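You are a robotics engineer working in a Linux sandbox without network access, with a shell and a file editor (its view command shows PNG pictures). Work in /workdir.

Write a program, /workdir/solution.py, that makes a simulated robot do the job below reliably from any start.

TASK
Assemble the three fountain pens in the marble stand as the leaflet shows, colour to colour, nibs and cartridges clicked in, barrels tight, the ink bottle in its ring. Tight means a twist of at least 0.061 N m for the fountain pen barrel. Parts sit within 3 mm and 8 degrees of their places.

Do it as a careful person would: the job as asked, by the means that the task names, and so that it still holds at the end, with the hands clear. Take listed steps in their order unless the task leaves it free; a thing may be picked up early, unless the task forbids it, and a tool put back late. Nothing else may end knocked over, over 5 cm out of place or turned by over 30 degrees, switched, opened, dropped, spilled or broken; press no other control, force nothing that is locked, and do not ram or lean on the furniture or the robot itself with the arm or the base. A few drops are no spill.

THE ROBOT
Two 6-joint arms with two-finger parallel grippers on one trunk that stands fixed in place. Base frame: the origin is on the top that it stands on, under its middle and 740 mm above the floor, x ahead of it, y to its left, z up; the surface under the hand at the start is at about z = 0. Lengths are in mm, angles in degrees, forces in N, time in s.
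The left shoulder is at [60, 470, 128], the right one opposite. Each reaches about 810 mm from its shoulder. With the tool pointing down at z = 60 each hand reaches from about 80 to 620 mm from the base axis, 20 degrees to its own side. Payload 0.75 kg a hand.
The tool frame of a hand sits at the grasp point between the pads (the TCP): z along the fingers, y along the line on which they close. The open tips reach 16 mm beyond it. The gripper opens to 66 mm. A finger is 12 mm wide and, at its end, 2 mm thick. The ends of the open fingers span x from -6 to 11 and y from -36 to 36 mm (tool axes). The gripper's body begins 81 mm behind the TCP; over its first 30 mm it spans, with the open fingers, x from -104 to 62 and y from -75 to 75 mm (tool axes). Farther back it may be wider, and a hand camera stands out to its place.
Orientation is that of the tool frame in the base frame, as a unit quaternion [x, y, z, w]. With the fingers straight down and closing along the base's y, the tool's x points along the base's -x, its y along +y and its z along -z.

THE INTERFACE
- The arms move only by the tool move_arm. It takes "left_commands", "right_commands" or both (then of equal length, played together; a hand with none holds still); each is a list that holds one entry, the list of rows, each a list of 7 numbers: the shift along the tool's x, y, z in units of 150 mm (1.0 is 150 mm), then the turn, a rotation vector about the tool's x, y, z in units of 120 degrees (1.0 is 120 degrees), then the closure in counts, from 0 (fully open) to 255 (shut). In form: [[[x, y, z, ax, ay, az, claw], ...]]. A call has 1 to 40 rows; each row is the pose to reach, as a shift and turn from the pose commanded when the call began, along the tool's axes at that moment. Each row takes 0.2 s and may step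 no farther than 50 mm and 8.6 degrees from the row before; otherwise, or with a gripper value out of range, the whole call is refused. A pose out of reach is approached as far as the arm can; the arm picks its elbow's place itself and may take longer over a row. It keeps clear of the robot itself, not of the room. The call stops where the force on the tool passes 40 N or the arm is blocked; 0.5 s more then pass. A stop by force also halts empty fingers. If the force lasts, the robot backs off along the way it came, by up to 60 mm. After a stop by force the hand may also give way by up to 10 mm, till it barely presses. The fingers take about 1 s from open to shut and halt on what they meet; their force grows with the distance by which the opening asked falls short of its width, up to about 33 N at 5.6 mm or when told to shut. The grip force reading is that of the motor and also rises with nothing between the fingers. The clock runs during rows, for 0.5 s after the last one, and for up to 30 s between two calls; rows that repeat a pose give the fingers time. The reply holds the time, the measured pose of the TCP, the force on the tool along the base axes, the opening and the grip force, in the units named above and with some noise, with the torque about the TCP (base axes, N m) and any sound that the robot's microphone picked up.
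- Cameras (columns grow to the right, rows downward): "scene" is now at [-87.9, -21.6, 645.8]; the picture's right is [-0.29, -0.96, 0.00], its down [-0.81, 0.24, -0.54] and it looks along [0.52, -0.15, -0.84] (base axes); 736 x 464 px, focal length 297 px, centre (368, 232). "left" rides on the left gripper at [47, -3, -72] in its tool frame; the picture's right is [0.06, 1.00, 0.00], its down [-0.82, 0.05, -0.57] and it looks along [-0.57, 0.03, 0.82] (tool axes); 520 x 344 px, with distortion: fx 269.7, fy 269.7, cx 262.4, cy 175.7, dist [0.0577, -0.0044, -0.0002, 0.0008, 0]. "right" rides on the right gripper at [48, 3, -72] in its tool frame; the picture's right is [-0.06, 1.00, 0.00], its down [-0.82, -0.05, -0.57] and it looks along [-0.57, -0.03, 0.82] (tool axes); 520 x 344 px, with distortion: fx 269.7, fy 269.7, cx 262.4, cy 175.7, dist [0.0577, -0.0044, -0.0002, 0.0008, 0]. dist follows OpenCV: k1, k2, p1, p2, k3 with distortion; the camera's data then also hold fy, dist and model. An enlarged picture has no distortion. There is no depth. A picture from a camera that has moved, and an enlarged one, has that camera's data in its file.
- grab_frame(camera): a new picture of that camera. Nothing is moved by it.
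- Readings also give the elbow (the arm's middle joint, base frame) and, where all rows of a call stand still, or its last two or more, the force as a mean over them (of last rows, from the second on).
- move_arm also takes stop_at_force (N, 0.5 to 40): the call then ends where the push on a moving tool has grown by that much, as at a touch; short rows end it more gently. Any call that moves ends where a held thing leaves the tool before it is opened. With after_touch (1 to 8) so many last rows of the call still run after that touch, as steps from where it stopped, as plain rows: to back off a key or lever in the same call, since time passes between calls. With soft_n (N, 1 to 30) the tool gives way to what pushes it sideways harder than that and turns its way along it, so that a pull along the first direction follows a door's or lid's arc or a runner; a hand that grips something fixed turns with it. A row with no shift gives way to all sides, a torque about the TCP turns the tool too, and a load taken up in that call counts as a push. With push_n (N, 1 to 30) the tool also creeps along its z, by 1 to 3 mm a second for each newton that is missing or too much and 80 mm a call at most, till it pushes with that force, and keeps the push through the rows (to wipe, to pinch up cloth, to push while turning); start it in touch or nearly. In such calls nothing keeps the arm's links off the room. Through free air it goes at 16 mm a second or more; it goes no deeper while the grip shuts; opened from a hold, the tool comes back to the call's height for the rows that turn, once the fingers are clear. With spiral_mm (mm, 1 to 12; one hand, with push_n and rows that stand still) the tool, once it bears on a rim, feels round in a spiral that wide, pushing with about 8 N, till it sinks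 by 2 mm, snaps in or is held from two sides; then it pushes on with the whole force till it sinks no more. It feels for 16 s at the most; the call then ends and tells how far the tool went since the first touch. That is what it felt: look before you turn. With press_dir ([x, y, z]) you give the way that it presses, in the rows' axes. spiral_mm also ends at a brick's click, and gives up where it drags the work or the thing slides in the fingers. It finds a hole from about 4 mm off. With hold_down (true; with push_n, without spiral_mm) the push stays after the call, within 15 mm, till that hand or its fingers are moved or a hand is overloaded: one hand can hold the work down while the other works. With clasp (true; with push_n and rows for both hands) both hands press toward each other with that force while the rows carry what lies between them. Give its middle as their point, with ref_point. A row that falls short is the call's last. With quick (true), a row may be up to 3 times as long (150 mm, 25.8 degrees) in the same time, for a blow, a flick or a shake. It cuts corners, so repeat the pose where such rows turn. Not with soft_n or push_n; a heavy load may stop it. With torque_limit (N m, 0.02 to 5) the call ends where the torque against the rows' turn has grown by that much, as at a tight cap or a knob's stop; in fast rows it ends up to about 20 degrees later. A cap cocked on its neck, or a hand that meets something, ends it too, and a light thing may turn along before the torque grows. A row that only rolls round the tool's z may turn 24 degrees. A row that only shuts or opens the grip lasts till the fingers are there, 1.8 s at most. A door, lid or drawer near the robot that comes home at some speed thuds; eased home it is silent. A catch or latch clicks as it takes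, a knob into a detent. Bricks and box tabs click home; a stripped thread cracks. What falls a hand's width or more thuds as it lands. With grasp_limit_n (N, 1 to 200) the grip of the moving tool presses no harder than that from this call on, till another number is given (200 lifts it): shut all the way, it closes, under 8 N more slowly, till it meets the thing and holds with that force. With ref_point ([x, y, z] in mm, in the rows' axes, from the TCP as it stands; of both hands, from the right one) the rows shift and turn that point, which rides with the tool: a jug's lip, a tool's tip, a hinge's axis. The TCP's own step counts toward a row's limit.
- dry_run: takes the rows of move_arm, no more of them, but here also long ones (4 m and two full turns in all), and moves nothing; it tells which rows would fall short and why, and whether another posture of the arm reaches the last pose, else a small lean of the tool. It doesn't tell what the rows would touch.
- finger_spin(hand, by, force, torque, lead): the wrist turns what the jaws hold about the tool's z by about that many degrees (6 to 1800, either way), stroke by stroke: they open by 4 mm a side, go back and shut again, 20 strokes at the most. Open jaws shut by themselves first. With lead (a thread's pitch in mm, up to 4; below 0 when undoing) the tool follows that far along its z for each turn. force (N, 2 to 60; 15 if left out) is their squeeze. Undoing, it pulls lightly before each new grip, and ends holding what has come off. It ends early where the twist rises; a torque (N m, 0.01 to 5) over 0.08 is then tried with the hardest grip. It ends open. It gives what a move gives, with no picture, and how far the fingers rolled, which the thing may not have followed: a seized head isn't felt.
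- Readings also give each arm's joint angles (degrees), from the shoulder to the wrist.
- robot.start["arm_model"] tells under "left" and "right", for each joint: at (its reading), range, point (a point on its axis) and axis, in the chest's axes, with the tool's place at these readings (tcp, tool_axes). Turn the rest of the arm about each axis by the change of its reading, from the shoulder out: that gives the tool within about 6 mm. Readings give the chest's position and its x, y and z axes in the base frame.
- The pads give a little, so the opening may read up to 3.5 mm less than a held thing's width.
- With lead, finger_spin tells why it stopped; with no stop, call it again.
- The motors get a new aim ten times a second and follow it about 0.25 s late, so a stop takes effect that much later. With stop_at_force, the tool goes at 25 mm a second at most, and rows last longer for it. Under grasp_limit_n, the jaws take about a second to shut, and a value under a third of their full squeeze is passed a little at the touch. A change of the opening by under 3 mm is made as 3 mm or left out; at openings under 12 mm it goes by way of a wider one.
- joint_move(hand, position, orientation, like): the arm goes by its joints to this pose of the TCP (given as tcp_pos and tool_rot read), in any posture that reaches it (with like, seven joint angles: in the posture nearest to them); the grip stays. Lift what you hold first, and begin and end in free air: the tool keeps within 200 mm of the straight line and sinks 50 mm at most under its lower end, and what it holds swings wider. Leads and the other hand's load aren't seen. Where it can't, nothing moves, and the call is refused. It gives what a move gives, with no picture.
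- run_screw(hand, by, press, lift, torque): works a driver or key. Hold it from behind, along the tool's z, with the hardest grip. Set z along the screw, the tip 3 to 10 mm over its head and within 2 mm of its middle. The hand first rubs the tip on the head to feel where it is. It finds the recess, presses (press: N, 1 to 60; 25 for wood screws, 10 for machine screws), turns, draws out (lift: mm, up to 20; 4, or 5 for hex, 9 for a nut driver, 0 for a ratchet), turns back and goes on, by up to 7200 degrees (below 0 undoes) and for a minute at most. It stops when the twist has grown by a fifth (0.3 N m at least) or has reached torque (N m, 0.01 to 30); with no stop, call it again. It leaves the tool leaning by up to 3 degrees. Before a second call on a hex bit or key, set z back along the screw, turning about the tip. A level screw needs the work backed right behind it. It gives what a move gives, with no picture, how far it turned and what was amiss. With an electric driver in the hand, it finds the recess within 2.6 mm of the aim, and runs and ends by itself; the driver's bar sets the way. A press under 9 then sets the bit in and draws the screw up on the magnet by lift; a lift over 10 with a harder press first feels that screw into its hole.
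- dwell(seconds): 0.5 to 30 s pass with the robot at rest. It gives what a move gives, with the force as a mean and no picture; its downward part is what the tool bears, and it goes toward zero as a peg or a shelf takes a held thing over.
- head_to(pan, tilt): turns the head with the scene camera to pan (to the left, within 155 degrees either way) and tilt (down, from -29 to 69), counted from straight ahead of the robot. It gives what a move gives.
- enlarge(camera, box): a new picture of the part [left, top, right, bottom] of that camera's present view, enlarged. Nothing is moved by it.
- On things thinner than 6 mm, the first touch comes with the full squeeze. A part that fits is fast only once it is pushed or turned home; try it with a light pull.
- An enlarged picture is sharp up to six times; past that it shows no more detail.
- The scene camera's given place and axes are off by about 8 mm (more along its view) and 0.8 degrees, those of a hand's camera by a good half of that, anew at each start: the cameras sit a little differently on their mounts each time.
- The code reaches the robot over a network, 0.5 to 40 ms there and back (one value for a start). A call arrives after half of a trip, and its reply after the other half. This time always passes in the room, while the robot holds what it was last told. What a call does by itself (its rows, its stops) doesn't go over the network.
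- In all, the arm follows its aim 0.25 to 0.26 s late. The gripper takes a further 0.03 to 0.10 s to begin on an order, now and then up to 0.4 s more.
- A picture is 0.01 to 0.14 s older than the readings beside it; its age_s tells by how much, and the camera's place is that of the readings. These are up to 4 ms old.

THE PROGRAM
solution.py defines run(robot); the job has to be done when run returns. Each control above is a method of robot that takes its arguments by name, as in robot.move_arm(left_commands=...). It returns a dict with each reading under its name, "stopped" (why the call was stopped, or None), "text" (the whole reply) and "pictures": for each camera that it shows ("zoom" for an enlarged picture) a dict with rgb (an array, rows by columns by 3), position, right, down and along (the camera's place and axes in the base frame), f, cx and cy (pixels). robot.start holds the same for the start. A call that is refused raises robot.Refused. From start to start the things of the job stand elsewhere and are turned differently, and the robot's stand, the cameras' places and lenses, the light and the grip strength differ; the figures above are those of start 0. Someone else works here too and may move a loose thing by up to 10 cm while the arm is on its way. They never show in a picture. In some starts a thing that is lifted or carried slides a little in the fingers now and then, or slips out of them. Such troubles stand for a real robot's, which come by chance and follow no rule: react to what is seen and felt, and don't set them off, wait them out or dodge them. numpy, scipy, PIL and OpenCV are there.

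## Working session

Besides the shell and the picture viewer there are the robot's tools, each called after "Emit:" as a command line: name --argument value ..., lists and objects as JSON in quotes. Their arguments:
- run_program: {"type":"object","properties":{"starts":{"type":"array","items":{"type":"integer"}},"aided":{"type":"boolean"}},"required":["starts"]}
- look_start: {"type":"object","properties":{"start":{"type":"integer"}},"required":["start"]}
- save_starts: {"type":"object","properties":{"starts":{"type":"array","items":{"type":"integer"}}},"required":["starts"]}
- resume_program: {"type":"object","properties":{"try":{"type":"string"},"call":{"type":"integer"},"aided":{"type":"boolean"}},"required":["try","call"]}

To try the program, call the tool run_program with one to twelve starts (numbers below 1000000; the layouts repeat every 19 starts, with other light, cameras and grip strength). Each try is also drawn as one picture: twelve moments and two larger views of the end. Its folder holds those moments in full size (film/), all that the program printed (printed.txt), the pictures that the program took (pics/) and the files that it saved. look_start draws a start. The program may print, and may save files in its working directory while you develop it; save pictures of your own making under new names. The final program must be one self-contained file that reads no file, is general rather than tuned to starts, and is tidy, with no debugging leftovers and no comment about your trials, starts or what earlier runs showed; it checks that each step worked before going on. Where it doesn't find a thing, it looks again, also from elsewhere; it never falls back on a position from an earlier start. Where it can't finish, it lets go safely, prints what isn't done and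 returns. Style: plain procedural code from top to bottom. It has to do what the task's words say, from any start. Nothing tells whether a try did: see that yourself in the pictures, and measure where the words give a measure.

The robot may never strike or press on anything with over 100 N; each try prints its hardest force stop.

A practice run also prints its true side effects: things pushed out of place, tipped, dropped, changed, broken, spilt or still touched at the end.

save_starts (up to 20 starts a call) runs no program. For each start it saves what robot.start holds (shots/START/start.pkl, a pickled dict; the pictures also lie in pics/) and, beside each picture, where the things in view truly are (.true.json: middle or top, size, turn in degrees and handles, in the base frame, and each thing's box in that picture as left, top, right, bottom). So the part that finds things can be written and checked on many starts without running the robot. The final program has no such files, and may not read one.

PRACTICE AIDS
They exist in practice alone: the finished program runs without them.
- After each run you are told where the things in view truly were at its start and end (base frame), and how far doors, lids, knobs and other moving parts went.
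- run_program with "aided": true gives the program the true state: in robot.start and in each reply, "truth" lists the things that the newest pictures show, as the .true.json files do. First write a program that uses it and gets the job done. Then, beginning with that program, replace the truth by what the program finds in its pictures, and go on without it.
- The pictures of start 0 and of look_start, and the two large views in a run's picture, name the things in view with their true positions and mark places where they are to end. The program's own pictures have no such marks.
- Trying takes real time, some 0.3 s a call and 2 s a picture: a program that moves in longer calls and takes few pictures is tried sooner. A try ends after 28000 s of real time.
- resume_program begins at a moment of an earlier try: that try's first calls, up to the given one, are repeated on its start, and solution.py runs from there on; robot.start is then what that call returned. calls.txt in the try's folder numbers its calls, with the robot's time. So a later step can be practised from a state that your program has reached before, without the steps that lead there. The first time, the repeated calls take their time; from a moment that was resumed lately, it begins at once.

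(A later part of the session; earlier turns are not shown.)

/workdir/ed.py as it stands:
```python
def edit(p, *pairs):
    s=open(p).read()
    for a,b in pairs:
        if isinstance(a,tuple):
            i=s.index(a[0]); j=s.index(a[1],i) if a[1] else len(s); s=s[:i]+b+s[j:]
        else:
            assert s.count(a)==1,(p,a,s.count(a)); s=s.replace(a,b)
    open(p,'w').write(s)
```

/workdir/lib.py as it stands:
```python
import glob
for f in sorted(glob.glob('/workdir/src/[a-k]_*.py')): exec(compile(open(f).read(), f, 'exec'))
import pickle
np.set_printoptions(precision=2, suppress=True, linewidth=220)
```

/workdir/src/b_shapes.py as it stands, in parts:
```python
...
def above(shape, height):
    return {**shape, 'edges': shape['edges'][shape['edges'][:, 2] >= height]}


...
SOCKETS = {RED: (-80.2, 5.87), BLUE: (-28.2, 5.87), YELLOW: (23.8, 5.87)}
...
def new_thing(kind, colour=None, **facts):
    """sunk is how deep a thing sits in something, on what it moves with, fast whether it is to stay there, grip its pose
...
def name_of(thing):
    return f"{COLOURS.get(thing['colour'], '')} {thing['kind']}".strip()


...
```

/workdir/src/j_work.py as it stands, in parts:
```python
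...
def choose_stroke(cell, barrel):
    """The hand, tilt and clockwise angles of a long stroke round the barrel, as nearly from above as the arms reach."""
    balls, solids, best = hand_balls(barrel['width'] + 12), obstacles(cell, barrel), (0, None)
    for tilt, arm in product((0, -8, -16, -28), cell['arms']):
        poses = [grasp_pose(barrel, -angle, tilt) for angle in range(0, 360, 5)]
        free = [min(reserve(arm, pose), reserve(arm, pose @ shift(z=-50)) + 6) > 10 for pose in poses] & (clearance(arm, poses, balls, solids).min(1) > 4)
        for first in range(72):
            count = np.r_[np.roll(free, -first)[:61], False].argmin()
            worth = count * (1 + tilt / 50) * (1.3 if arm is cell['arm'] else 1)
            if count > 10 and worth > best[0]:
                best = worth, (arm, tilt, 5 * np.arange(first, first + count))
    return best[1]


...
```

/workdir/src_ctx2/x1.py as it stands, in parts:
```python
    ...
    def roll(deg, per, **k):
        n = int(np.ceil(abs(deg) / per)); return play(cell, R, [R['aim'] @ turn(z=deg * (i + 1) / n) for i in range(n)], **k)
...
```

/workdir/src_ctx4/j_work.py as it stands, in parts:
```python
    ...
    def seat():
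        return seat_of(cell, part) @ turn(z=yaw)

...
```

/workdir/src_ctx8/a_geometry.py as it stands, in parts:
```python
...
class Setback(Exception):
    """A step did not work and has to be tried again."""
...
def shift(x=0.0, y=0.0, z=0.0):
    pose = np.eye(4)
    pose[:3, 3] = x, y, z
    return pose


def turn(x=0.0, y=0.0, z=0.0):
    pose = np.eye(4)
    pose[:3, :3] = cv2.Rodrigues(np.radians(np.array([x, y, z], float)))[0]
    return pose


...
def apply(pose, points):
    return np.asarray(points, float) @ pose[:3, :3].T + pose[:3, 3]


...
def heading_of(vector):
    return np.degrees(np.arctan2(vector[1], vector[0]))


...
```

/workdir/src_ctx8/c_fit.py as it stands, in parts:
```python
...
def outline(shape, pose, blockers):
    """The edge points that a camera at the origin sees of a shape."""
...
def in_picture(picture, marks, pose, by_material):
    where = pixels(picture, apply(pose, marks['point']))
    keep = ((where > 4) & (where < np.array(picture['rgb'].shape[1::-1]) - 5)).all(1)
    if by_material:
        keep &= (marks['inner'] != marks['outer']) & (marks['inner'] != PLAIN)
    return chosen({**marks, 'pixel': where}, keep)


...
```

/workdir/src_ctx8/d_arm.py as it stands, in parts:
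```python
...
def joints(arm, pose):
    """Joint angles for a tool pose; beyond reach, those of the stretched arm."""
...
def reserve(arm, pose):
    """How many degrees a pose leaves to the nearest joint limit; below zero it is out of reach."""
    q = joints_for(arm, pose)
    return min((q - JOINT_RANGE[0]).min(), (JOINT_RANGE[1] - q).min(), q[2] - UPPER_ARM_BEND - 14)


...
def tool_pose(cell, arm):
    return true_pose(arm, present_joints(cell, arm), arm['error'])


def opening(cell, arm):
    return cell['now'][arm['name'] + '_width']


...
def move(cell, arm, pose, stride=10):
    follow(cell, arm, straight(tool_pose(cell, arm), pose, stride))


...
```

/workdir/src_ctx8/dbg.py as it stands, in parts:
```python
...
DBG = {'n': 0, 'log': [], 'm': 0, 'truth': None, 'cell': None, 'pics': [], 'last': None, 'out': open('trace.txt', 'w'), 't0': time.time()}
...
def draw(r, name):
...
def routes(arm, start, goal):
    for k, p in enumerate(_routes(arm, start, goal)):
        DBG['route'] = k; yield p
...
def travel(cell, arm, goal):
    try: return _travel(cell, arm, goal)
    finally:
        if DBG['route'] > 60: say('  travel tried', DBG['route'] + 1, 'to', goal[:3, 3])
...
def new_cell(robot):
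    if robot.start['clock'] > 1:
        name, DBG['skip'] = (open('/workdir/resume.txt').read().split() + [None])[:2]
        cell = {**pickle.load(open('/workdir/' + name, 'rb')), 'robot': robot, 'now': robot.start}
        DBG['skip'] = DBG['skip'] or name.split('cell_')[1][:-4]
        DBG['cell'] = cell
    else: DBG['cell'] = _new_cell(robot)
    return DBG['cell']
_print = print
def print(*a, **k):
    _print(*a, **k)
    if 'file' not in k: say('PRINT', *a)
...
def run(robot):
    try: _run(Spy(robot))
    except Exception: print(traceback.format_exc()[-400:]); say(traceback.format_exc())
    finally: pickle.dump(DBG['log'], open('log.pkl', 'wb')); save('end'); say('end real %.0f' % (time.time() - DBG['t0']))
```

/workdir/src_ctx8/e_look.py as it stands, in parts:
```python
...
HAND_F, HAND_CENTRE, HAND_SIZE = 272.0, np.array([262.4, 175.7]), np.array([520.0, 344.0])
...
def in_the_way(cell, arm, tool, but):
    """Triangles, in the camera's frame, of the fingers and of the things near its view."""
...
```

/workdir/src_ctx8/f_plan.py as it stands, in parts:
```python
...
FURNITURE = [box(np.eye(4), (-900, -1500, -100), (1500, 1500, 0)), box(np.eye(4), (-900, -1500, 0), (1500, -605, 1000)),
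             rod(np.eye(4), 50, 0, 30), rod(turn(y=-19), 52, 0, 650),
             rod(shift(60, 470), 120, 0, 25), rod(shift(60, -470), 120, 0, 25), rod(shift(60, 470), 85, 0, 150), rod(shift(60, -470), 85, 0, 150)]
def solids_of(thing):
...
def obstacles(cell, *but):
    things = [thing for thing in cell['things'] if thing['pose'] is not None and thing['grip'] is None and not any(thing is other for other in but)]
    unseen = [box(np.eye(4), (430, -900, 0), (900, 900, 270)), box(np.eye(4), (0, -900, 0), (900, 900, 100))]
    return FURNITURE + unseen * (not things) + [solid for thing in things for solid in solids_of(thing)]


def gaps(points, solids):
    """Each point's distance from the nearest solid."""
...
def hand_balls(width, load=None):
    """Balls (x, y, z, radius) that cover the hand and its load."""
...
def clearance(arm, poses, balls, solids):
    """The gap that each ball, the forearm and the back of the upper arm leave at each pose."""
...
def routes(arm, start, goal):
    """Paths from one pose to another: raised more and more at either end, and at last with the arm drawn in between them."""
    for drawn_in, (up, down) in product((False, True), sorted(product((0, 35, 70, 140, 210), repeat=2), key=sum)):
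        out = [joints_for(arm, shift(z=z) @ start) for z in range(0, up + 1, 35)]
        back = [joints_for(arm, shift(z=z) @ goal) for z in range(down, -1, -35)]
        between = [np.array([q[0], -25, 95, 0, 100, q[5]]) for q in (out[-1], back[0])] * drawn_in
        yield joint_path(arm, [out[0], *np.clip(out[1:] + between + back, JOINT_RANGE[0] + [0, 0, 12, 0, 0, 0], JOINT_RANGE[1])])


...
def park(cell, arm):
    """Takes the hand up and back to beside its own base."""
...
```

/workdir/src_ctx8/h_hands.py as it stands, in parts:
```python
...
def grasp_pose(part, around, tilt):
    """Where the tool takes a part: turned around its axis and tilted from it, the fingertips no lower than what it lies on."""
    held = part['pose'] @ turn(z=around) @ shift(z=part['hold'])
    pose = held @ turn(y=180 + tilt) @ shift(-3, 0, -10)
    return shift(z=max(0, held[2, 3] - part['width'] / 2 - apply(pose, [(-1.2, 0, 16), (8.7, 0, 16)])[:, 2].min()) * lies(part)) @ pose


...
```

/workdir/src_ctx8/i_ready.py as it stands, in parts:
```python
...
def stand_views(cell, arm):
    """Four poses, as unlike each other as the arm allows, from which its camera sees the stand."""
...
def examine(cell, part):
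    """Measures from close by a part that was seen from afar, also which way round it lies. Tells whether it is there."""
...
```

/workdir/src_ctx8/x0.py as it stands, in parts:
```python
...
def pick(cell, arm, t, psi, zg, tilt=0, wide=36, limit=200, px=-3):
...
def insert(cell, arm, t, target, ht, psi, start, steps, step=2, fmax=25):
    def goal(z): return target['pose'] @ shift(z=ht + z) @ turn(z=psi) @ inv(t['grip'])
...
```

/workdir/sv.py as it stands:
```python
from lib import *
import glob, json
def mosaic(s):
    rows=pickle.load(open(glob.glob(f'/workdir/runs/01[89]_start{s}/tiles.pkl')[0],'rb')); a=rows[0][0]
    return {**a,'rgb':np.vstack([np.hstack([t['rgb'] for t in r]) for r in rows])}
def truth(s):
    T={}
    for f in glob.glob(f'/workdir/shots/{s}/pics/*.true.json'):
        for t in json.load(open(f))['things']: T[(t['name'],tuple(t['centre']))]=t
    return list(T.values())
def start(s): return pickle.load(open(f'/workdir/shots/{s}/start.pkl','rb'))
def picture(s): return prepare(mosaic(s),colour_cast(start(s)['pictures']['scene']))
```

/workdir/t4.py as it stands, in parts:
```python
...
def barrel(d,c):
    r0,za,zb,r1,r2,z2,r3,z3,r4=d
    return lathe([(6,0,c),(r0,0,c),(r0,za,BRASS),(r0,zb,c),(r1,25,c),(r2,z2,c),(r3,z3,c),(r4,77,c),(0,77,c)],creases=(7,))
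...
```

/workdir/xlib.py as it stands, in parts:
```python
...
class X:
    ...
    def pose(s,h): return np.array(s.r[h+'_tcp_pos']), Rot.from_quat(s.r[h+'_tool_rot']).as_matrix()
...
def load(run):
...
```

```bash
cd /workdir; cat > lay.py <<'E'
from lib import *
import glob,re
L={}
for d in sorted(glob.glob('runs/03[68]_*')+glob.glob('runs/04[01]_*')):
    s=int(d.split('start')[1])%19
    f=d+'/cell_red_cap.pkl'
    try: c=pickle.load(open(f,'rb'))
    except: continue
    L[s]=c
for s in sorted(L):
    c=L[s]; f=lambda t,y=True:'(%d,%d%s)'%(*t['pose'][:2,3],',%d'%heading_of(t['pose'][:3,0]) if y else '')
    print(s,'st',f(c['stand']),'lf',f(c['leaflet']),'H',*[f(t) for t in c['things'] if t['kind']=='holder'],'caps',*[f(t,0) for t in c['parts'][:3]],'b',f(c['parts'][-1],0))
pickle.dump({s:{**c,'first_pictures':None} for s,c in L.items()},open('tmp/layouts.pkl','wb'))
E
python3 lay.py; python3 - <<'E'
import pickle,glob,numpy as np
for s in range(19):
    try:
        st=pickle.load(open(f'/workdir/shots/{s}/start.pkl','rb')); print(s,st['left_tcp_pos'],st['right_tcp_pos'],st['head pan, tilt'] if 'head pan, tilt' in st else '')
    except Exception as e: print(s,e)
E
```

```text
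0 st (238,-112,169) lf (504,-124,3) H (146,-277,-165) (373,209,-160) caps (432,40) (146,91) (111,185) b (407,-372)
1 st (277,-45,-89) lf (488,-40,-7) H (103,-247,174) (287,218,170) caps (138,159) (153,-134) (69,-14) b (413,-17)
2 st (173,-51,-90) lf (456,72,-1) H (194,-290,-158) (293,141,172) caps (326,257) (279,6) (322,-32) b (358,-93)
3 st (330,-57,116) lf (516,-4,-1) H (267,-271,-178) (159,189,-172) caps (137,-24) (119,-83) (210,10) b (379,-316)
4 st (251,-57,-76) lf (480,-120,1) H (305,-280,164) (163,179,174) caps (425,180) (378,-121) (331,154) b (84,-43)
5 st (297,-38,148) lf (460,-20,-3) H (159,-269,-171) (245,172,-173) caps (103,-22) (127,73) (383,146) b (313,-192)
6 st (335,-9,26) lf (496,28,1) H (259,-308,-170) (364,225,160) caps (107,-13) (180,143) (117,173) b (230,-157)
7 st (254,-5,-100) lf (500,16,1) H (276,-241,173) (246,243,163) caps (369,293) (345,-1) (355,167) b (369,-114)
8 st (196,38,-175) lf (492,-16,9) H (319,-237,-145) (220,189,-171) caps (154,-117) (327,138) (251,-97) b (379,-105)
9 st (308,0,-179) lf (504,-100,5) H (294,-182,-164) (147,191,-159) caps (418,278) (395,-99) (367,73) b (129,-68)
10 st (293,-12,-2) lf (472,-72,9) H (351,-183,164) (197,208,166) caps (332,155) (161,-85) (235,-138) b (292,-404)
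11 st (260,-31,173) lf (440,-228,3) H (242,-362,168) (239,139,159) caps (223,-154) (72,94) (372,-138) b (371,142)
12 st (276,-143,0) lf (484,-80,5) H (164,-296,150) (192,100,178) caps (404,34) (346,234) (291,-37) b (320,66)
13 st (29,-200,-80) lf (444,-148,-9) H (287,-264,-166) (253,229,167) caps (512,184) (284,-124) (258,28) b (271,-35)
14 st (187,-14,20) lf (456,64,-13) H (151,-211,-159) (305,204,166) caps (168,259) (301,348) (109,160) b (363,-302)
15 st (253,3,-86) lf (488,4,-3) H (311,-271,-172) (347,220,-178) caps (190,246) (365,333) (339,106) b (382,27)
16 st (168,17,-122) lf (488,28,-9) H (265,-264,-147) (238,275,-176) caps (73,253) (296,40) (381,137) b (381,-122)
17 st (269,-22,-85) lf (460,36,-9) H (258,-252,178) (218,203,-164) caps (364,131) (139,-63) (83,-75) b (71,-191)
18 st (272,-25,-85) lf (488,-60,-9) H (335,-253,156) (122,190,146) caps (217,325) (93,-50) (374,3) b (385,-111)
0 [395.7, 469.4, 203.5] [285.8, -305.1, 321.7] [-16.7, 57.4]
1 [395.4, 471.0, 237.9] [259.4, -373.0, 242.7] [-7.2, 58.4]
2 [395.1, 471.1, 202.9] [318.0, -374.0, 341.0] [-8.3, 58.7]
3 [396.0, 469.5, 256.7] [394.5, -409.6, 262.6] [-4.7, 61.5]
4 [288.0, -3.2, 216.7] [311.1, -279.4, 301.6] [2.7, 56.4]
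5 [396.5, 471.0, 257.4] [289.3, -365.9, 261.2] [-4.5, 54.3]
6 [395.0, 469.9, 203.2] [359.5, -380.8, 313.6] [-3.4, 65.5]
7 [350.3, 37.8, 218.0] [313.2, -277.0, 289.4] [-4.7, 48.7]
8 [395.0, 469.4, 202.9] [347.2, -472.9, 314.8] [-9.3, 59.1]
9 [347.2, 60.2, 217.7] [335.1, -249.3, 272.1] [6.9, 60.5]
10 [286.8, 19.3, 217.8] [275.1, -222.5, 330.3] [-4.3, 50.9]
11 [395.4, 470.0, 203.4] [365.1, -380.3, 307.2] [-5.1, 66.1]
12 [396.5, 471.0, 284.7] [257.4, -387.5, 289.1] [-14.1, 54.5]
13 [395.3, 470.8, 203.2] [259.4, -395.7, 341.1] [-0.1, 62.7]
14 [395.1, 469.7, 203.1] [371.2, -455.0, 321.2] [-2.7, 62.2]
15 [287.5, 20.6, 217.7] [314.1, -275.4, 335.3] [5.4, 53.5]
16 [351.5, 30.8, 217.9] [322.9, -407.4, 270.9] [-4.8, 61.4]
17 [288.6, -0.7, 216.5] [310.6, -482.2, 250.1] [2.3, 68.8]
18 [395.6, 469.5, 203.7] [320.6, -269.1, 303.7] [4.4, 56.7]
```

```bash
cd /workdir; cat > kin.py <<'E'
"""Kinematic dry run of the job on made-up layouts."""
from lib import *
import sys,time,copy,traceback
LAY=pickle.load(open('tmp/layouts.pkl','rb'))
START=pickle.load(open('shots/0/start.pkl','rb'))
class R:
    start=START
    class Refused(Exception): pass
def rim(t):
    p=t['pose']
    if t['kind']=='stand': q=[(x,y) for x in np.linspace(-118,118,20) for y in np.linspace(-42,42,8)]
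    elif t['kind']=='holder': q=[(x,y) for x in np.linspace(-50,51,10) for y in np.linspace(-72,72,12)]
    else: q=[turn(z=a)[:2,0]*t['radius'] for a in range(0,360,30)]
    return apply(p,[(*v,10) for v in q])
def gap_to(t,others): return gaps(rim(t),FURNITURE[1:]+[s for o in others for s in solids_of(o)]).min()
def sample_layout(seed):
    rng=np.random.default_rng(seed); pick=lambda: LAY[int(rng.integers(19))]
    while True:
        cell=new_cell(R); cell['now']=dict(START); done=[cell['leaflet']]
        cell['leaflet']['pose']=pick()['leaflet']['pose']
        def place(t,draw,least):
            for _ in range(40):
                t['pose']=draw()
                if gap_to(t,done)>least and t['pose'][0,3]>20: done.append(t); return True
        ok=place(cell['stand'],lambda: shift(*pick()['stand']['pose'][:2,3]+rng.normal(0,30,2))@turn(z=rng.uniform(0,360)),30)
        H=[new_thing('holder',length=32),new_thing('holder',length=54)]
        for k,h in enumerate(H):
            ok=ok and place(h,lambda: shift(*rng.normal(0,25,2))@[t for t in pick()['things'] if t['kind']=='holder'][k]['pose']@turn(z=rng.normal(0,10)),20)
        for p in cell['parts']:
            if p['kind']=='cap': ok=ok and place(p,lambda: shift(rng.uniform(70,440),rng.uniform(-150,350))@turn(z=rng.uniform(0,360)),22)
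            if p['kind']=='bottle': ok=ok and place(p,lambda: shift(rng.uniform(70,430),rng.uniform(-400,150)),22)
        if ok: break
    cell['things']+=H
    for p in cell['parts']:
        k={'nib':(1,-29),'barrel':(0,-29),'cartridge':(0,29)}.get(p['kind'])
        if k: p['on']=H[k[0]]; p['pose']=H[k[0]]['pose']@shift(k[1],(45,-45,0)[p['colour']],p['home'][0])
    return cell
S={}
def set_pose(cell,arm,pose):
    n=arm['name']; cell['now'][n+'_tcp_pos']=pose[:3,3].copy(); cell['now'][n+'_tool_rot']=Rotation.from_matrix(pose[:3,:3]).as_quat(); arm['aim']=pose
def note(s): S['notes'].append(S['name']+': '+s)
def follow(cell,arm,path,settle=0):
    r=min(reserve(arm,p) for p in path)
    if r<-10: note('reserve %.0f in %s'%(r,sys._getframe(1).f_code.co_name)); raise Setback('out of reach')
    if settle:
        g=clearance(arm,path,hand_balls(opening(cell,arm),arm['load']),obstacles(cell)).min(1)
        if g[2:-2].min(initial=99)<1.5: note('gap %.1f ends %.1f %.1f'%(g.min(),g[0],g[-1]))
    set_pose(cell,arm,path[-1]); S['rows']+=len(path)
def play(*a,**k): pass
def relax(*a): pass
def command(*a,**k): pass
def jump(cell,arm,aim): pass
def creep(cell,arm,end,way,point=None): move(cell,arm,end); return 0
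def set_jaws(cell,arm,w,**k): cell['now'][arm['name']+'_width']=w or S['part']['width']; return opening(cell,arm)
def find_mount(*a): return True
def calibrate(cell,arm):
    set_jaws(cell,arm,66)
    for v in stand_views(cell,arm): travel(cell,arm,v)
def look(cell,arm,thing,doubt,guesses=()):
    tool=tool_pose(cell,arm); seen=inv(tool@arm['mount'])@thing['pose']; frame={'f':HAND_F,'centre':HAND_CENTRE,'rgb':np.empty((344,520,0))}
    L=in_picture(frame,outline(above(thing['shape'],thing['sunk']),seen,in_the_way(cell,arm,tool,thing)),seen,False)['weight'].sum()
    if L<18: note('poor view %.0f of %s in %s'%(L,name_of(thing),sys._getframe(1).f_code.co_name))
    if L<10: cell['missing']=thing; raise Setback('not seen')
    return {'match':1}
def look_at_load(*a): pass
def lower(cell,arm,seat,start): move(cell,arm,seat@inv(arm['load']['grip']))
def push(cell,arm,*a): arm['load']['fast']=True
def twist(cell,arm,path): follow(cell,arm,path); return 0.2
def find_again(cell,thing):
    if not thing['fast']: examine(cell,thing)
    cell['missing']=None
def find_everything(cell):
    for a in cell['arms']: park(cell,a)
_p=persist
def persist(cell,name,step,*a):
    S['name']=name; S['part']=a[0] if a else None
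    r=_p(cell,name,step,*a)
    if not r: raise SystemError
    return r
_print=print
def print(s):
    if 'three pens' not in s: S['notes'].append(s)
def go(seed):
    global new_cell
    cell=sample_layout(seed); S.update(notes=[],rows=0,cell=cell); t0=time.time(); keep=new_cell; new_cell=lambda r: cell; res='ok'
    st=cell['stand']['pose']; head='(%d,%d,%d)'%(*st[:2,3],heading_of(st[:3,0]))
    try: run(R)
    except SystemError: res='FAIL'
    except Exception: res='CRASH '+traceback.format_exc()[-300:]
    new_cell=keep
    N=[n+(' x%d'%S['notes'].count(n) if S['notes'].count(n)>1 else '') for n in dict.fromkeys(S['notes'])]
    _print(seed,res,head,'%.0fs'%(time.time()-t0),' | '.join(N),flush=True)
if __name__=='__main__':
    for seed in eval(sys.argv[1]): go(seed)
E
python3 - <<'E'
import os; os.chdir('/workdir')
import sys; sys.path.insert(0,'.')
from kin import *
from kin import _print
G=[]
for s,c in LAY.items():
    T=[t for t in c['things'] if t['kind'] in('stand','holder','cap','bottle')]
    G.append([round(gap_to(t,[o for o in T if o is not t]+[c['leaflet']])) for t in T])
_print([t['kind'] for t in T], np.min(G,0), np.sort(G,0)[2])
c=LAY[0]
for p in c['parts']:
    if p['on']: _print(name_of(p),(inv(p['on']['pose'])@p['pose'])[:3,3])
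E
OMP_NUM_THREADS=1 timeout 500 python3 kin.py "range(3)"
```

```text
['stand', 'cap', 'cap', 'cap', 'bottle', 'holder', 'holder'] [14 38 29 12 23  3 21] [21 43 36 26 39 11 31]
red nib [-29.28  45.3   12.  ]
blue nib [-29.28 -45.29  12.  ]
yellow nib [-28.43  -0.01  12.  ]
red cartridge [27.23 44.86 18.  ]
blue cartridge [27.66 -0.32 18.  ]
yellow cartridge [ 27.43 -44.87  18.  ]
red barrel [-29.09   0.24  18.  ]
blue barrel [-28.96  44.68  18.  ]
yellow barrel [-28.96 -44.92  18.  ]
0 CRASH : [[[*map(float, row), arm['claw']] for row in rows[:count]]]}, **options)
  File "/workdir/src/d_arm.py", line 78, in command
    cell['now'] = getattr(cell['robot'], control)(**arguments)
                  ~~~~~~~^^^^^^^^^^^^^^^^^^^^^^^^
AttributeError: type object 'R' has no attribute 'move_arm'
 (272,-124,5) 0s 
1 CRASH : [[[*map(float, row), arm['claw']] for row in rows[:count]]]}, **options)
  File "/workdir/src/d_arm.py", line 78, in command
    cell['now'] = getattr(cell['robot'], control)(**arguments)
                  ~~~~~~~^^^^^^^^^^^^^^^^^^^^^^^^
AttributeError: type object 'R' has no attribute 'move_arm'
 (264,-73,147) 0s 
2 CRASH : [[[*map(float, row), arm['claw']] for row in rows[:count]]]}, **options)
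  File "/workdir/src/d_arm.py", line 78, in command
    cell['now'] = getattr(cell['robot'], control)(**arguments)
                  ~~~~~~~^^^^^^^^^^^^^^^^^^^^^^^^
AttributeError: type object 'R' has no attribute 'move_arm'
 (235,-69,33) 0s 
```

```bash
cd /workdir; sed -i 's/^from lib import \*/exec(open("lib.py").read())/' kin.py; sed -i "s/rng.uniform(0,360)),30)/rng.uniform(0,360)),18)/; s/rng.normal(0,10)),20)/rng.normal(0,10)),12)/" kin.py; OMP_NUM_THREADS=1 timeout 500 python3 kin.py "range(4)"
```

```text
0 ok (272,-124,5) 34s 
1 ok (332,10,-18) 65s bottle: the right arm has no clear way
2 ok (235,-69,33) 33s 
3 ok (201,-32,-150) 27s 
```

```bash
cd /workdir; export OMP_NUM_THREADS=1 OPENBLAS_NUM_THREADS=1; (python3 kin.py "range(4,200,2)" > tmp/kinA.txt 2>&1 &) ; (python3 kin.py "range(5,200,2)" > tmp/kinB.txt 2>&1 &) ; sleep 570; cat tmp/kinA.txt tmp/kinB.txt | sort -n | cut -c1-400
```

```text
4 ok (264,27,29) 34s 
5 ok (213,-4,102) 34s 
6 ok (346,-88,134) 34s 
7 ok (269,-39,81) 37s 
8 ok (295,-50,-76) 26s 
9 ok (176,-32,-80) 27s 
10 ok (250,-48,53) 56s bottle: the right arm has no clear way x3 | bottle: it has to be taken anew
11 ok (214,-14,10) 30s 
12 ok (282,-35,64) 40s 
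13 ok (262,-27,103) 31s 
14 ok (224,-44,-50) 40s 
15 FAIL (53,-243,16) 44s red cap: the right arm has no clear way x10
16 ok (311,19,125) 42s 
17 ok (179,0,132) 36s 
18 ok (220,14,29) 30s 
19 ok (284,6,21) 40s 
20 ok (236,-84,-4) 25s 
21 ok (232,-67,32) 28s 
22 ok (299,-48,-124) 31s 
23 ok (36,-202,40) 54s 
24 ok (345,-44,-177) 27s 
25 ok (329,-73,132) 25s 
26 ok (217,35,-103) 24s 
27 ok (191,33,71) 32s 
28 ok (201,-51,-17) 27s 
29 ok (240,-117,95) 35s 
30 ok (273,-86,-146) 30s 
31 ok (277,-4,170) 30s 
32 ok (221,-93,-118) 67s bottle: the right arm has no clear way x6 | bottle: reserve -14 in move x2 | bottle: it has to be taken anew x2
33 ok (180,56,91) 47s 
35 ok (238,-155,-33) 38s 
```

```bash
cd /workdir; cat > kin2.py <<'E'
import sys
exec(open('kin.py').read().replace("if __name__=='__main__':","if 0:"))
_t=travel; N=[0]
def travel(cell,arm,goal):
    try: return _t(cell,arm,goal)
    except Setback as e:
        N[0]+=1
        if N[0]<=int(sys.argv[2]) and 'clear' in str(e):
            start=tool_pose(cell,arm); balls,solids=hand_balls(opening(cell,arm),arm['load']),obstacles(cell)
            _print(sys._getframe(1).f_code.co_name,arm['name'],'start',start[:3,3],joints(arm,start).round(),'goal',goal[:3,3],joints(arm,goal).round(),'ends',clearance(arm,[start,goal],balls,solids).min(1))
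            rows=[]
            for k,path in enumerate(routes(arm,start,goal)):
                c=clearance(arm,path,balls,solids); i,j=np.unravel_index(c.argmin(),c.shape)
                which=int(np.argmin([clearance(arm,[path[i]],balls,[s])[0,j] for s in solids]))
                rows.append((round(c.min(),1),k,'%d/%d'%(i,len(path)),balls[j].round().tolist() if j<len(balls) else 'link%d'%(j-len(balls)),'solid',which,inv(solids[which][0])[:3,3].round().tolist()))
            for r in sorted(rows,key=lambda r:-r[0])[:2]+rows[-1:]: _print('   ',*r)
            pickle.dump(({**cell,'robot':None,'first_pictures':None},arm['name'],goal),open('tmp/noway_%s_%d.pkl'%(sys.argv[1],N[0]),'wb'))
        raise
go(int(sys.argv[1]))
E
export OMP_NUM_THREADS=1; for s in 15 10 32 1; do python3 kin2.py $s 2; done 2>&1 | cut -c1-250
```

```text
Still running in the background as job /tmp/bash_jobs.1000/a7f3d1bc9364 (pid 10141).
```

```bash
cd /workdir; cat /tmp/bash_jobs.1000/a7f3d1bc9364/stdout; cat tmp/kinA.txt tmp/kinB.txt | sort -n | awk '$1>33' | grep -v "s $" | cut -c1-300; cat tmp/kin?.txt | wc -l
```

```text
calibrate right start [ 176.3  -337.88  162.48] [  12.  -30.  137.   32.   88. -120.] goal [-114.06 -305.22  162.48] [156.  -6. 117. -24.  95. 138.] ends [41.47 64.52]
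    -6.4 16 27/58 link4 solid 1 [300.0, -1052.0, 500.0]
    -6.6 24 27/72 link4 solid 1 [300.0, -1052.0, 500.0]
    -26.7 49 50/87 link5 solid 1 [300.0, -1052.0, 500.0]
calibrate right start [ 176.3  -337.88  162.48] [  12.  -30.  137.   32.   88. -120.] goal [-114.06 -305.22  162.48] [156.  -6. 117. -24.  95. 138.] ends [41.47 64.52]
    -6.4 16 27/58 link4 solid 1 [300.0, -1052.0, 500.0]
    -6.6 24 27/72 link4 solid 1 [300.0, -1052.0, 500.0]
    -26.7 49 50/87 link5 solid 1 [300.0, -1052.0, 500.0]
15 FAIL (53,-243,16) 127s red cap: the right arm has no clear way x10
put_in right start [ 155.3  -190.6    67.44] [ 98.  -4. 140. -55.  54. 121.] goal [303.43 -10.06 104.44] [  48.   45.   53.   39.   97. -111.] ends [12.   11.28]
    -3.8 19 40/53 [19.0, 0.0, 28.0, 22.0] solid 19 [260.0, -26.0, 130.0]
    -3.8 22 41/54 [19.0, 0.0, 28.0, 22.0] solid 19 [260.0, -26.0, 130.0]
    -26.6 49 37/91 link4 solid 1 [300.0, -1052.0, 500.0]
put_in right start [ 155.3  -190.6   127.44] [ 98. -13. 134. -48.  62. 108.] goal [303.43 -10.06 104.44] [  48.   45.   53.   39.   97. -111.] ends [37.95 11.28]
    -3.8 13 36/49 [19.0, 0.0, 28.0, 22.0] solid 19 [260.0, -26.0, 130.0]
    -3.8 17 37/50 [19.0, 0.0, 28.0, 22.0] solid 19 [260.0, -26.0, 130.0]
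    -26.6 49 37/90 link4 solid 1 [300.0, -1052.0, 500.0]
10 ok (250,-48,53) 161s bottle: the right arm has no clear way x3 | bottle: it has to be taken anew
put_in right start [363.25  -6.81  68.16] [  47.   51.   45.   29.   91. -105.] goal [ 199.04 -185.03  105.16] [ 77. -15. 136. -32.  41.  67.] ends [12. 17.]
    -6.7 10 33/42 [13.0, 25.0, -5.0, 0.0] solid 19 [215.0, -117.0, 130.0]
    -6.9 16 30/44 [-9.0, 25.0, -5.0, 0.0] solid 18 [240.0, -71.0, 130.0]
    -26.6 49 55/79 link4 solid 1 [300.0, -1052.0, 500.0]
put_in right start [363.25  -6.81 128.16] [ 47.  51.  34.  30. 101. -99.] goal [ 199.04 -185.03  105.16] [ 77. -15. 136. -32.  41.  67.] ends [50.52 17.  ]
    -6.6 2 27/35 [-0.0, 18.0, -36.0, 0.0] solid 19 [215.0, -117.0, 130.0]
    -6.7 5 28/37 [13.0, 25.0, -5.0, 0.0] solid 19 [215.0, -117.0, 130.0]
    -26.6 49 51/75 link4 solid 1 [300.0, -1052.0, 500.0]
32 ok (221,-93,-118) 171s bottle: the right arm has no clear way x6 | bottle: reserve -14 in move x2 | bottle: it has to be taken anew x2
put_in right start [126.14 131.76  68.16] [ 90.  41.  64. -25.  56.  56.] goal [392.53 -36.25 105.16] [ 44.  29.  77.  29.  60. -69.] ends [12. 17.]
    1.3 22 16/44 [15.0, -0.0, 31.0, 22.0] solid 17 [259.0, 41.0, 131.0]
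    -7.0 20 20/37 [15.0, -0.0, 31.0, 22.0] solid 18 [308.0, 25.0, 130.0]
    -26.6 49 47/97 link4 solid 1 [300.0, -1052.0, 500.0]
1 ok (332,10,-18) 126s bottle: the right arm has no clear way
40 ok (166,27,121) 121s bottle: it has to be taken anew
45
```

```bash
cd /workdir; pkill -f kin.py; cat > tmp/e.py <<'E'
from ed import edit
edit('src/f_plan.py',
('''and at last with the arm drawn in between them."""
    for drawn_in, (up, down) in product((False, True), sorted''','''and at last with the hand carried high between them,
    the upper arm leaning back or forward."""
    for lean, (up, down) in product((None, -25, -5, 20), sorted'''),
('''[np.array([q[0], -25, 95, 0, 100, q[5]]) for q in (out[-1], back[0])] * drawn_in''','''[] if lean is None else [np.array([q[0], lean, 70 - lean, 0, 100, q[5]]) for q in (out[-1], back[0])]'''))
E
PYTHONPATH=. python3 tmp/e.py; cat > kin3.py <<'E'
import sys,glob,time
exec(open('lib.py').read())
_r=routes
def routes(*a):
    for k,p in enumerate(_r(*a)): P.append(p); yield p
def follow(cell,arm,path,settle=0):
    print('   route',[k for k,p in enumerate(P) if p is path],'of',len(P),'gap %.1f'%clearance(arm,path,hand_balls(opening(cell,arm),arm['load']),obstacles(cell)).min())
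for f in sorted(glob.glob('tmp/noway_*.pkl')):
    cell,name,goal=pickle.load(open(f,'rb')); arm=[a for a in cell['arms'] if a['name']==name][0]; P=[]; t0=time.time(); print(f,end='')
    try: travel(cell,arm,goal)
    except Setback as e: print(e)
E
python3 kin3.py
```

```text
tmp/noway_10_1.pkl   route [50] of 100 gap 11.3
tmp/noway_10_2.pkl   route [50] of 100 gap 11.3
tmp/noway_15_1.pkl   route [66] of 100 gap 28.7
tmp/noway_15_2.pkl   route [66] of 100 gap 28.7
tmp/noway_1_1.pkl   route [55] of 56 gap 17.0
tmp/noway_32_1.pkl   route [51] of 100 gap 7.3
tmp/noway_32_2.pkl   route [51] of 100 gap 7.3
```

```bash
cd /workdir; export OMP_NUM_THREADS=1 OPENBLAS_NUM_THREADS=1; python3 - <<'E'
s=open('kin.py').read()
s=s.replace("if g[2:-2].min(initial=99)<1.5: note('gap %.1f ends %.1f %.1f'%(g.min(),g[0],g[-1]))",
"P=np.array(path)[:,:3,3]; far=np.minimum(norm(P-P[0],axis=1),norm(P-P[-1],axis=1))>50\n        if g[2:-2].min(initial=99)<1.5 or g[far].min(initial=99)<9: note('gap %.1f far %.1f ends %.1f %.1f'%(g.min(),g[far].min(initial=99),g[0],g[-1]))")
open('kin.py','w').write(s)
E
(python3 kin.py "[10,32,40]+list(range(46,400,2))" > tmp/kinA.txt 2>&1 &) ; (python3 kin.py "[1,15]+list(range(47,400,2))" > tmp/kinB.txt 2>&1 &) ; sleep 575; cat tmp/kinA.txt tmp/kinB.txt | sort -n | grep -v "s $" | cut -c1-300; cat tmp/kin?.txt | wc -l
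```

```text
15 ok (53,-243,16) 84s blue cap: it has to be taken anew | yellow barrel: gap -4.1 far 99.0 ends 19.0 -4.1
40 ok (166,27,121) 60s bottle: it has to be taken anew
20
```

```bash
sleep 578
```

```text
(no output)
```

```bash
sleep 578
```

```text
(no output)
```

```bash
sleep 570; cd /workdir; cat tmp/kinA.txt tmp/kinB.txt | sort -n | grep -v "s $" | cut -c1-300; cat tmp/kin?.txt | wc -l
```

```text
15 ok (53,-243,16) 84s blue cap: it has to be taken anew | yellow barrel: gap -4.1 far 99.0 ends 19.0 -4.1
40 ok (166,27,121) 60s bottle: it has to be taken anew
64 ok (264,-65,114) 65s red cartridge: gap 8.5 far 8.5 ends 14.2 18.0
96 ok (72,-225,176) 75s red barrel: gap -3.6 far 99.0 ends 19.0 -3.6 | yellow barrel: gap -4.0 far 99.0 ends 19.0 -4.0
140 ok (330,-179,80) 53s red cap: it has to be taken anew
141 FAIL (83,-201,65) 84s red nib: the right arm has no clear way x3 | red nib: it has to be taken anew | red barrel: no hand can turn it x10
108
```

```bash
cd /workdir; cat > kin4.py <<'E'
import sys
exec(open('kin.py').read().replace("if __name__=='__main__':","if 0:"))
_t=travel
def travel(cell,arm,goal):
    balls,solids=hand_balls(opening(cell,arm),arm['load']),obstacles(cell); c=clearance(arm,[goal],balls,solids)[0]
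    if c.min()<0:
        j=c.argmin(); which=int(np.argmin([clearance(arm,[goal],balls,[s])[0,j] for s in solids]))
        _print(S['name'],sys._getframe(1).f_code.co_name,sys._getframe(2).f_code.co_name,arm['name'],goal[:3,3],joints(arm,goal).round(),c.min(),balls[j].round().tolist() if j<len(balls) else 'link%d'%(j-len(balls)),'solid',which)
    return _t(cell,arm,goal)
_c=choose_stroke
def choose_stroke(cell,barrel):
    r=_c(cell,barrel); _print(name_of(barrel),barrel['pose'][:3,3],r and (r[0]['name'],r[1],r[2][-1]-r[2][0]))
    if not r: pickle.dump(({**cell,'robot':None,'first_pictures':None},barrel),open('tmp/nostroke.pkl','wb')); raise SystemError
    return r
go(int(sys.argv[1]))
E
export OMP_NUM_THREADS=1; for s in 96 141; do timeout 280 python3 kin4.py $s; done 2>&1 | cut -c1-250
```

```text
red barrel [ 152.41 -236.01   92.  ] ('right', 0, np.int64(155))
red barrel go_and_see tighten right [ 149.91 -234.35  206.  ] [ 69. -20. 115.   0.  85. -77.] -3.6178907054185174 link4 solid 1
red barrel close_in tighten right [ 149.91 -234.35  198.  ] [ 69. -20. 116.   0.  84. -77.] -2.923984605674036 link4 solid 1
blue barrel [ 100.52 -232.68   92.  ] ('right', -8, np.int64(60))
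blue barrel go_and_see tighten right [  95.29 -231.41  205.83] [ 88. -21. 116.  -8.  87. 102.] -1.709791337276556 link4 solid 1
blue barrel close_in tighten right [  96.37 -231.67  197.91] [ 88. -21. 118.  -8.  85. 102.] -1.379455122701529 link4 solid 1
yellow barrel [  48.62 -229.35   92.  ] ('right', 0, np.int64(50))
yellow barrel go_and_see tighten right [  47.78 -226.47  206.  ] [ 93. -22. 116.   0.  86. -13.] -4.038156670910212 link5 solid 1
yellow barrel close_in tighten right [  47.78 -226.47  198.  ] [ 93. -21. 117.   0.  84. -13.] -3.3382515451077097 link5 solid 1
96 ok (72,-225,176) 116s red barrel: gap -3.6 far 99.0 ends 19.0 -3.6 | yellow barrel: gap -4.0 far 99.0 ends 19.0 -4.0
red barrel [  44.09 -271.42   92.  ] None
141 FAIL (83,-201,65) 141s red nib: the right arm has no clear way x3 | red nib: it has to be taken anew
```

```bash
cd /workdir; pkill -f kin.py; cat tmp/kinA.txt tmp/kinB.txt | sort -n | awk '$1>141' | grep -v "s $" | cut -c1-300; cat tmp/kin?.txt | wc -l; cat > p3.py <<'E'
exec(open('kin.py').read().replace("if __name__=='__main__':","if 0:"))
print=_print
old=choose_stroke
def choose_stroke(cell, barrel):
    balls, solids, best = hand_balls(barrel['width'] + 12), obstacles(cell, barrel), (0, None)
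    for tilt, arm in product((0, -8, -16, -28, 16, 28), cell['arms']):
        poses = [grasp_pose(barrel, -angle, tilt) for angle in range(0, 360, 5)]
        drawn_back = [pose @ shift(z=-50) for pose in poses]
        free = [min(reserve(arm, a), reserve(arm, b) + 6) > 10 and clearance(arm, [a, b], balls, solids).min() > 4 for a, b in zip(poses, drawn_back)]
        for first in range(72):
            count = np.r_[np.roll(free, -first)[:61], False].argmin()
            worth = count * (1 + tilt / 50 if tilt <= 0 else 0.2) * (1.3 if arm is cell['arm'] else 1)
            if count > 10 and worth > best[0]:
                best = worth, (arm, tilt, 5 * np.arange(first, first + count))
    return best[1]
f=lambda r: r and '%s%d:%d'%(r[0]['name'][0], r[1], int(r[2][-1] - r[2][0]))
for s in list(range(19))+[-15,-96,-141,-23]:
    cell=LAY[s] if s>=0 else sample_layout(-s); cell['arm']=cell['arms'][1]; out=''
    st=cell['stand']['pose']
    for p in cell['parts']:
        if p['kind']!='bottle' and p['kind']!='barrel': p['pose']=st@shift(*SOCKETS[p['colour']],p['seat'][0])
    for b in [p for p in cell['parts'] if p['kind']=='barrel']:
        b['pose']=st@shift(*SOCKETS[b['colour']],95); a,c=f(old(cell,b)),f(choose_stroke(cell,b)); out+='  %s'%a+(' -> %s'%c if a!=c else '')
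    print(s,out,flush=True)
E
python3 p3.py
```

```text
150 ok (265,-99,120) 83s red cartridge: gap 5.0 far 5.0 ends 15.0 22.8
118
0   r0:300  r0:300  r0:300
1   l0:300  r0:300  r0:300
2   r0:300  r0:300  r0:300
3   r0:300  r0:300  r0:300
4   r0:300  r0:300  r0:300
5   r0:300  r0:300  r0:300
6   r0:300  r0:300  r-16:125
7   l0:300  l0:300  r0:300
8   l0:300  l0:300  r0:300
9   r-16:105  r-8:130  r0:300
10   r0:300  r0:300  r-8:175
11   r0:300  r0:300  r0:300
12   r0:300  r0:300  r0:300
13   r0:130  r0:300  r0:255 -> r-8:60
14   r0:300  r0:300  r0:300
15   l0:300  l0:300  r0:300
16   l0:300  r0:300  r0:300
17   l0:300  r0:300  r0:300
18   l0:300  r0:300  r0:300
-15   r-28:65 -> r28:190  r-28:55 -> r16:140  r-8:50 -> r-16:50
-96   r0:125 -> r-16:65  r-8:55 -> r-16:55  r-8:55 -> r-16:50
-141   None -> r28:150  r0:290 -> r-8:50  r0:300
-23   r-16:55 -> r28:200  r0:300 -> r0:205  r0:300
```

```bash
cd /workdir; cat > tmp/e.py <<'E'
from ed import edit
edit('src/j_work.py',
('''product((0, -8, -16, -28), cell['arms'])''','''product((0, -8, -16, -28, 28), cell['arms'])'''),
('''worth = count * (1 + tilt / 50) * (1.3''','''worth = count * (1 - abs(tilt) / 50) * (0.4 if tilt > 0 else 1) * (1.3'''))
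E
PYTHONPATH=. python3 tmp/e.py; python3 - <<'E'
import re
s=open('/workdir/p3.py').read()
a=s.index('def choose_stroke'); b=s.index('f=lambda')
open('/workdir/p3.py','w').write(s[:a]+s[b:].replace("range(19))","[6,9,10,13])"))
E
python3 p3.py; grep -n "=== .* barrel" runs/041_start104/trace.txt; cat > src/x6.py <<'E'

_cs = choose_stroke
def choose_stroke(cell, barrel):
    global product
    keep = product
    product = lambda a, b: keep((28,), b)
    try: return _cs(cell, barrel)
    finally: product = keep
E
./build.sh dbg.py x6.py; echo runs/041_start104/cell_red_barrel.pkl > resume.txt
```

```text
6   r0:300  r0:300  r-16:125
9   r-16:105  r-8:130  r0:300
10   r0:300  r0:300  r-8:175
13   r0:130  r0:300  r0:255
-15   r28:195  r-28:55  r-8:50
-96   r0:125  r-8:55  r-8:55
-141   r28:150  r0:290  r0:300
-23   r-16:55  r0:300  r0:300
151:[417] === red barrel t=672 real 512
184:[570] === blue barrel t=935 real 679
210:[695] === yellow barrel t=1162 real 818
```

```bash
cd /workdir; python3 - <<'E'
s=open('src/dbg.py').read()
s=s.replace("        DBG['cell'] = cell\n","        DBG['cell'] = cell\n        for p in cell['parts']: p.update({k: v for k, v in new_thing(p['kind'], p['colour']).items() if k not in p})\n")
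open('src/dbg.py','w').write(s)
E
./build.sh dbg.py x6.py
```

```text
(no output)
```

Emit:
resume_program --try "runs/041_start104" --call 417

```text
start 104: the program ran to its end; ended at 1622 s after 585 calls; force stops 0; side effects: none; picture: runs/042_start104/film.png
truly, at the start (base frame, mm): marble pen stand middle [308.0, -1.0, 24.0], turned -179.0 degrees; fountain pen cap middle [416.0, 278.0, 29.0], turned 144.0 degrees; fountain pen cap middle [394.0, -100.0, 29.0], turned -80.0 degrees; fountain pen cap middle [366.0, 73.0, 29.0], turned -4.0 degrees; ink bottle middle [129.0, -71.0, 27.0], turned 171.0 degrees; nib section middle [189.0, 159.0, 44.0], turned 110.0 degrees; ink cartridge middle [282.0, -235.0, 37.0], turned 106.0 degrees; fountain pen barrel middle [324.0, -177.0, 57.0], turned 106.0 degrees; nib section middle [159.0, 243.0, 44.0], turned 110.0 degrees; ink cartridge middle [269.0, -192.0, 37.0], turned 106.0 degrees; fountain pen barrel middle [336.0, -220.0, 57.0], turned 106.0 degrees; nib section middle [174.0, 201.0, 44.0], turned 110.0 degrees; ink cartridge middle [257.0, -149.0, 37.0], turned 106.0 degrees; fountain pen barrel middle [312.0, -133.0, 57.0], turned 106.0 degrees; fountain pen leaflet middle [598.0, -91.0, 133.0], turned -84.0 degrees; cartridge holder middle [298.0, -184.0, 16.0], turned -74.0 degrees
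truly, at the end (base frame, mm): marble pen stand middle [308.0, -1.0, 24.0], turned -179.0 degrees; fountain pen cap middle [388.0, -5.0, 53.0], turned 57.0 degrees; fountain pen cap middle [336.0, -6.0, 53.0], turned -123.0 degrees; fountain pen cap middle [284.0, -7.0, 53.0], turned 177.0 degrees; ink bottle middle [225.0, -3.0, 51.0], turned 38.0 degrees; fountain pen barrel middle [388.0, -5.0, 131.0], turned 73.0 degrees; fountain pen barrel middle [336.0, -6.0, 131.0], turned 118.0 degrees; fountain pen barrel middle [284.0, -7.0, 131.0], turned -42.0 degrees; letter block middle [247.0, 465.0, 21.0], turned -90.0 degrees; letter block middle [247.0, 515.0, 21.0], turned -90.0 degrees; letter block middle [313.0, 515.0, 21.0], turned -90.0 degrees; blue type tray middle [280.0, 490.0, 6.0], turned -90.0 degrees; thumb nut middle [405.0, 540.0, 7.0], turned 90.0 degrees; header stamp block middle [265.0, 720.0, 32.0], turned -90.0 degrees; nib holder middle [146.0, 190.0, 27.0], turned -70.0 degrees; clamp frame middle [370.0, 720.0, 18.0], turned -90.0 degrees
The three pens and the bottle are in the stand.
```

```bash
cd /workdir; rm -f resume.txt; ./build.sh dbg.py; for d in runs/038_* runs/040_* runs/041_*; do echo -n "${d#runs/} "; grep -A3 "=== bottle" $d/trace.txt | grep -m1 "look #" | sed 's/.*moved //; s/lean.*//' | tr -d '\n'; echo -n " | "; done; echo; grep -h "load #" runs/038_*/trace.txt runs/04[01]*/trace.txt | sed 's/.*tip moved \[\([^]]*\)\].*/\1/' | awk '{d=sqrt($1*$1+$3*$3); if(d>3) n3++; if (d>5) n5++; n++} END{print n,n3,n5}'; grep "load #" runs/038_*/trace.txt runs/04[01]*/trace.txt | sed 's/\(.*\)tip moved \[\([^]]*\)\]\(.*\)/\2 \1 \3/' | awk '{d=sqrt($1*$1+$3*$3); if(d>4) print}' | cut -c1-150
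```

```text
038_start69 [-8.1  1.3  0.3]  | 038_start70 [-2.5  6.7 -2.4]  | 038_start71 [ 7.9  0.1 -0.3]  | 038_start72 [-1.  -0.5 -0.4]  | 038_start73 [-0.9 -0.9 -2.2]  | 038_start74 [-1.3  1.4 -0.1]  | 038_start75 [1.  1.8 0.8]  | 038_start76 [-1.6 -3.4 -1.4]  | 038_start77 [-0.8  1.3  0.2]  | 038_start78 [-2.1 -1.4 -0.7]  | 038_start79 [-2.2 -0.  -1.3]  | 038_start80 [-0.5 -0.4 -1.1]  | 040_start106 [-1.9  3.8 -1.3]  | 040_start89 [-4.1  7.3 -1.7]  | 040_start90 [ 7.6  2.4 -0.3]  | 040_start91 [-0.7 -0.3 -0.8]  | 040_start92 [ 1.7 -0.6 -2. ]  | 040_start93 [-3.1  3.6 -0.7]  | 040_start94 [0.5 0.6 0.9]  | 040_start95 [-7.1 -3.  -0.8]  | 040_start96 [-0.3  1.   0.5]  | 040_start97 [-2.5  1.7 -0.4]  | 040_start98 [-6.5 -0.  -1.3]  | 040_start99 [-0.8 -0.8 -1.3]  | 041_start100 [ 1.4 -0.6 -0.3]  | 041_start101 [ 2.7 -1.8  2.6]  | 041_start102 [-0.2  3.3  0.1]  | 041_start103 [2.  0.1 1.9]  | 041_start104 [ 2.1 -1.4  0. ]  | 041_start105 [ 4.1  0.  -1.4]  | 041_start107 [ 0.6 -0.5  0.2]  | 041_start108 [-2.8  4.7 -1.6]  | 041_start109 [ 2.1  2.6 -0.8]  | 041_start110 [-0.3 -1.3 -0.9]  | 041_start111 [ 4.1  5.7 -2.3]  | 041_start112 [ 0.3 -0.7  0.1]  | 
485 13 5
-5.6  0.2 -0.9 runs/038_start73/trace.txt:[686]   load #84 m0.85   turn [-0.2 -6.3 -0.1] 
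-29.8  -0.  -16.4 runs/040_start89/trace.txt:[442]   load #65 m0.98   turn [  0.1 -68.3  -0.1] 
0.7 0.2 5.7 runs/040_start97/trace.txt:[749]   load #85 m0.94   turn [-0.4 -2.5  0.1] 
 5.9 -0.3 -2.1 runs/040_start99/trace.txt:[306]   load #44 m0.92   turn [ 0.2  7.2 -0.1] 
0.7 0.3 4.1 runs/041_start100/trace.txt:[762]   load #85 m0.87   turn [-0.2 -1.5  0.5] 
 -8.7  -0.  -13.7 runs/041_start107/trace.txt:[353]   load #51 m0.64   turn [ -0.1 -33.2  -0.3] 
```

```bash
cd /workdir; grep -l "bottle is not where" runs/*/printed.txt | tr '\n' ' '; echo; for d in runs/036_start58 runs/036_start62; do grep -A8 "=== bottle" $d/trace.txt | cut -c1-160; done; ls runs/035_start58; tail -5 runs/035_start58/calls.txt | cut -c1-200; cat mv.py | head -30
```

```text
runs/025_start11/printed.txt runs/030_start34/printed.txt runs/035_start62/printed.txt runs/035_start67/printed.txt runs/035_start68/printed.txt 
[744] === bottle t=1384 real 644
[744]   plan_grasp right around 75 tilt -30 cost 2.1
[748]   look #84 bottle m0.96 L257 moved [-1.7 -0.1 -0. ] lean [-0.2  0.3] yaw 0.0 est-true [10.6 -8.2 -0.5] tilt 0
[748]   plan_grasp right around 75 tilt -30 cost 2.2
[752]   look #85 bottle m0.97 L271 moved [ 0.3  0.1 -0.3] lean [-0.2  0.3] yaw -0.1 est-true [10.9 -8.  -0.9] tilt 0
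[758]   creep left 0.0: -0.1,0.5,-0 0.6,0.8,-1 0.3,0.3,0 -0.7,-0.2,-0 0.6,-0.1,0
[760]   side_view off [-18.4 -18.4   4. ] worth 162
[762]   look #86 stand m0.93 L327 moved [-0.2  0.4 -0.2] lean [0.2 0.1] yaw 0.1 est-true [10.6 -8.4 -0.2] tilt 0
[763]   load #87 m0.89 tip moved [-0.2  0.   0.4] turn [-0.1  0.1  0. ] est-true [12.  -7.2  0.4] tilt 0
[740] === bottle t=1354 real 626
[740]   plan_grasp right around 90 tilt -30 cost 2.1
[744]   look #82 bottle m0.95 L273 moved [ 0.1  0.2 -1.3] lean [-0.7 -0.1] yaw -0.0 est-true [ 3.8  6.8 -1.8] tilt 0
[744]   plan_grasp right around 105 tilt -30 cost 2.1
[748]   look #83 bottle m0.94 L280 moved [0.  0.2 0.2] lean [-0.7 -0.2] yaw -0.2 est-true [ 3.8  7.  -1.6] tilt 0
[754]   creep left 0.4: -0.0,1.2,-0 0.3,0.8,2 0.3,0.1,-1 -0.6,0.2,0 -0.7,-0.6,-1
[756]   side_view off [ 0. 26.  4.] worth 179
[759]   look #84 stand m0.91 L345 moved [-0.6  1.7  0.5] lean [-0.  -0.4] yaw 0.6 est-true [1.9 7.4 0.5] tilt 0
[760]   load #85 m0.90 tip moved [ 0.3  0.  -0.8] turn [-0.2  0.2 -0.1] est-true [1.6 6.  0.8] tilt 1
calls.txt
film
film.png
pics
printed.txt
solution.py
793 1439.7 s move_arm
794 1441.6 s move_arm
795 1441.7 s enlarge
796 1449.1 s move_arm
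797 1449.8 s joint_move
from sv import *
import sys,re
for d in sys.argv[1:]:
    s=int(d.split('start')[1].strip('/'))%19; T0=truth(s); seen=set(); out=[]
    for f in sorted(glob.glob(d+'/m_*.pkl')):
        m=pickle.load(open(f,'rb')); T=m['truth']; T=T['things'] if isinstance(T,dict) else T
        for t in T or []:
            c=np.array(t['centre']); o=[u for u in T0 if u['name']==t['name']]
            if o and any(abs(u['centre'][2]-c[2])<1.5 for u in o):
                e=min(norm(c-u['centre']) for u in o); key=(t['name'],tuple((c//8).astype(int)))
                if e>6 and key not in seen and not (t['name'].split()[-1] in('cartridge','block','nut','tray')) : seen.add(key); out.append('%s %s %.0f @%s'%(t['name'],c.round(),e,f[-7:-4]))
    print(d,*out)
```

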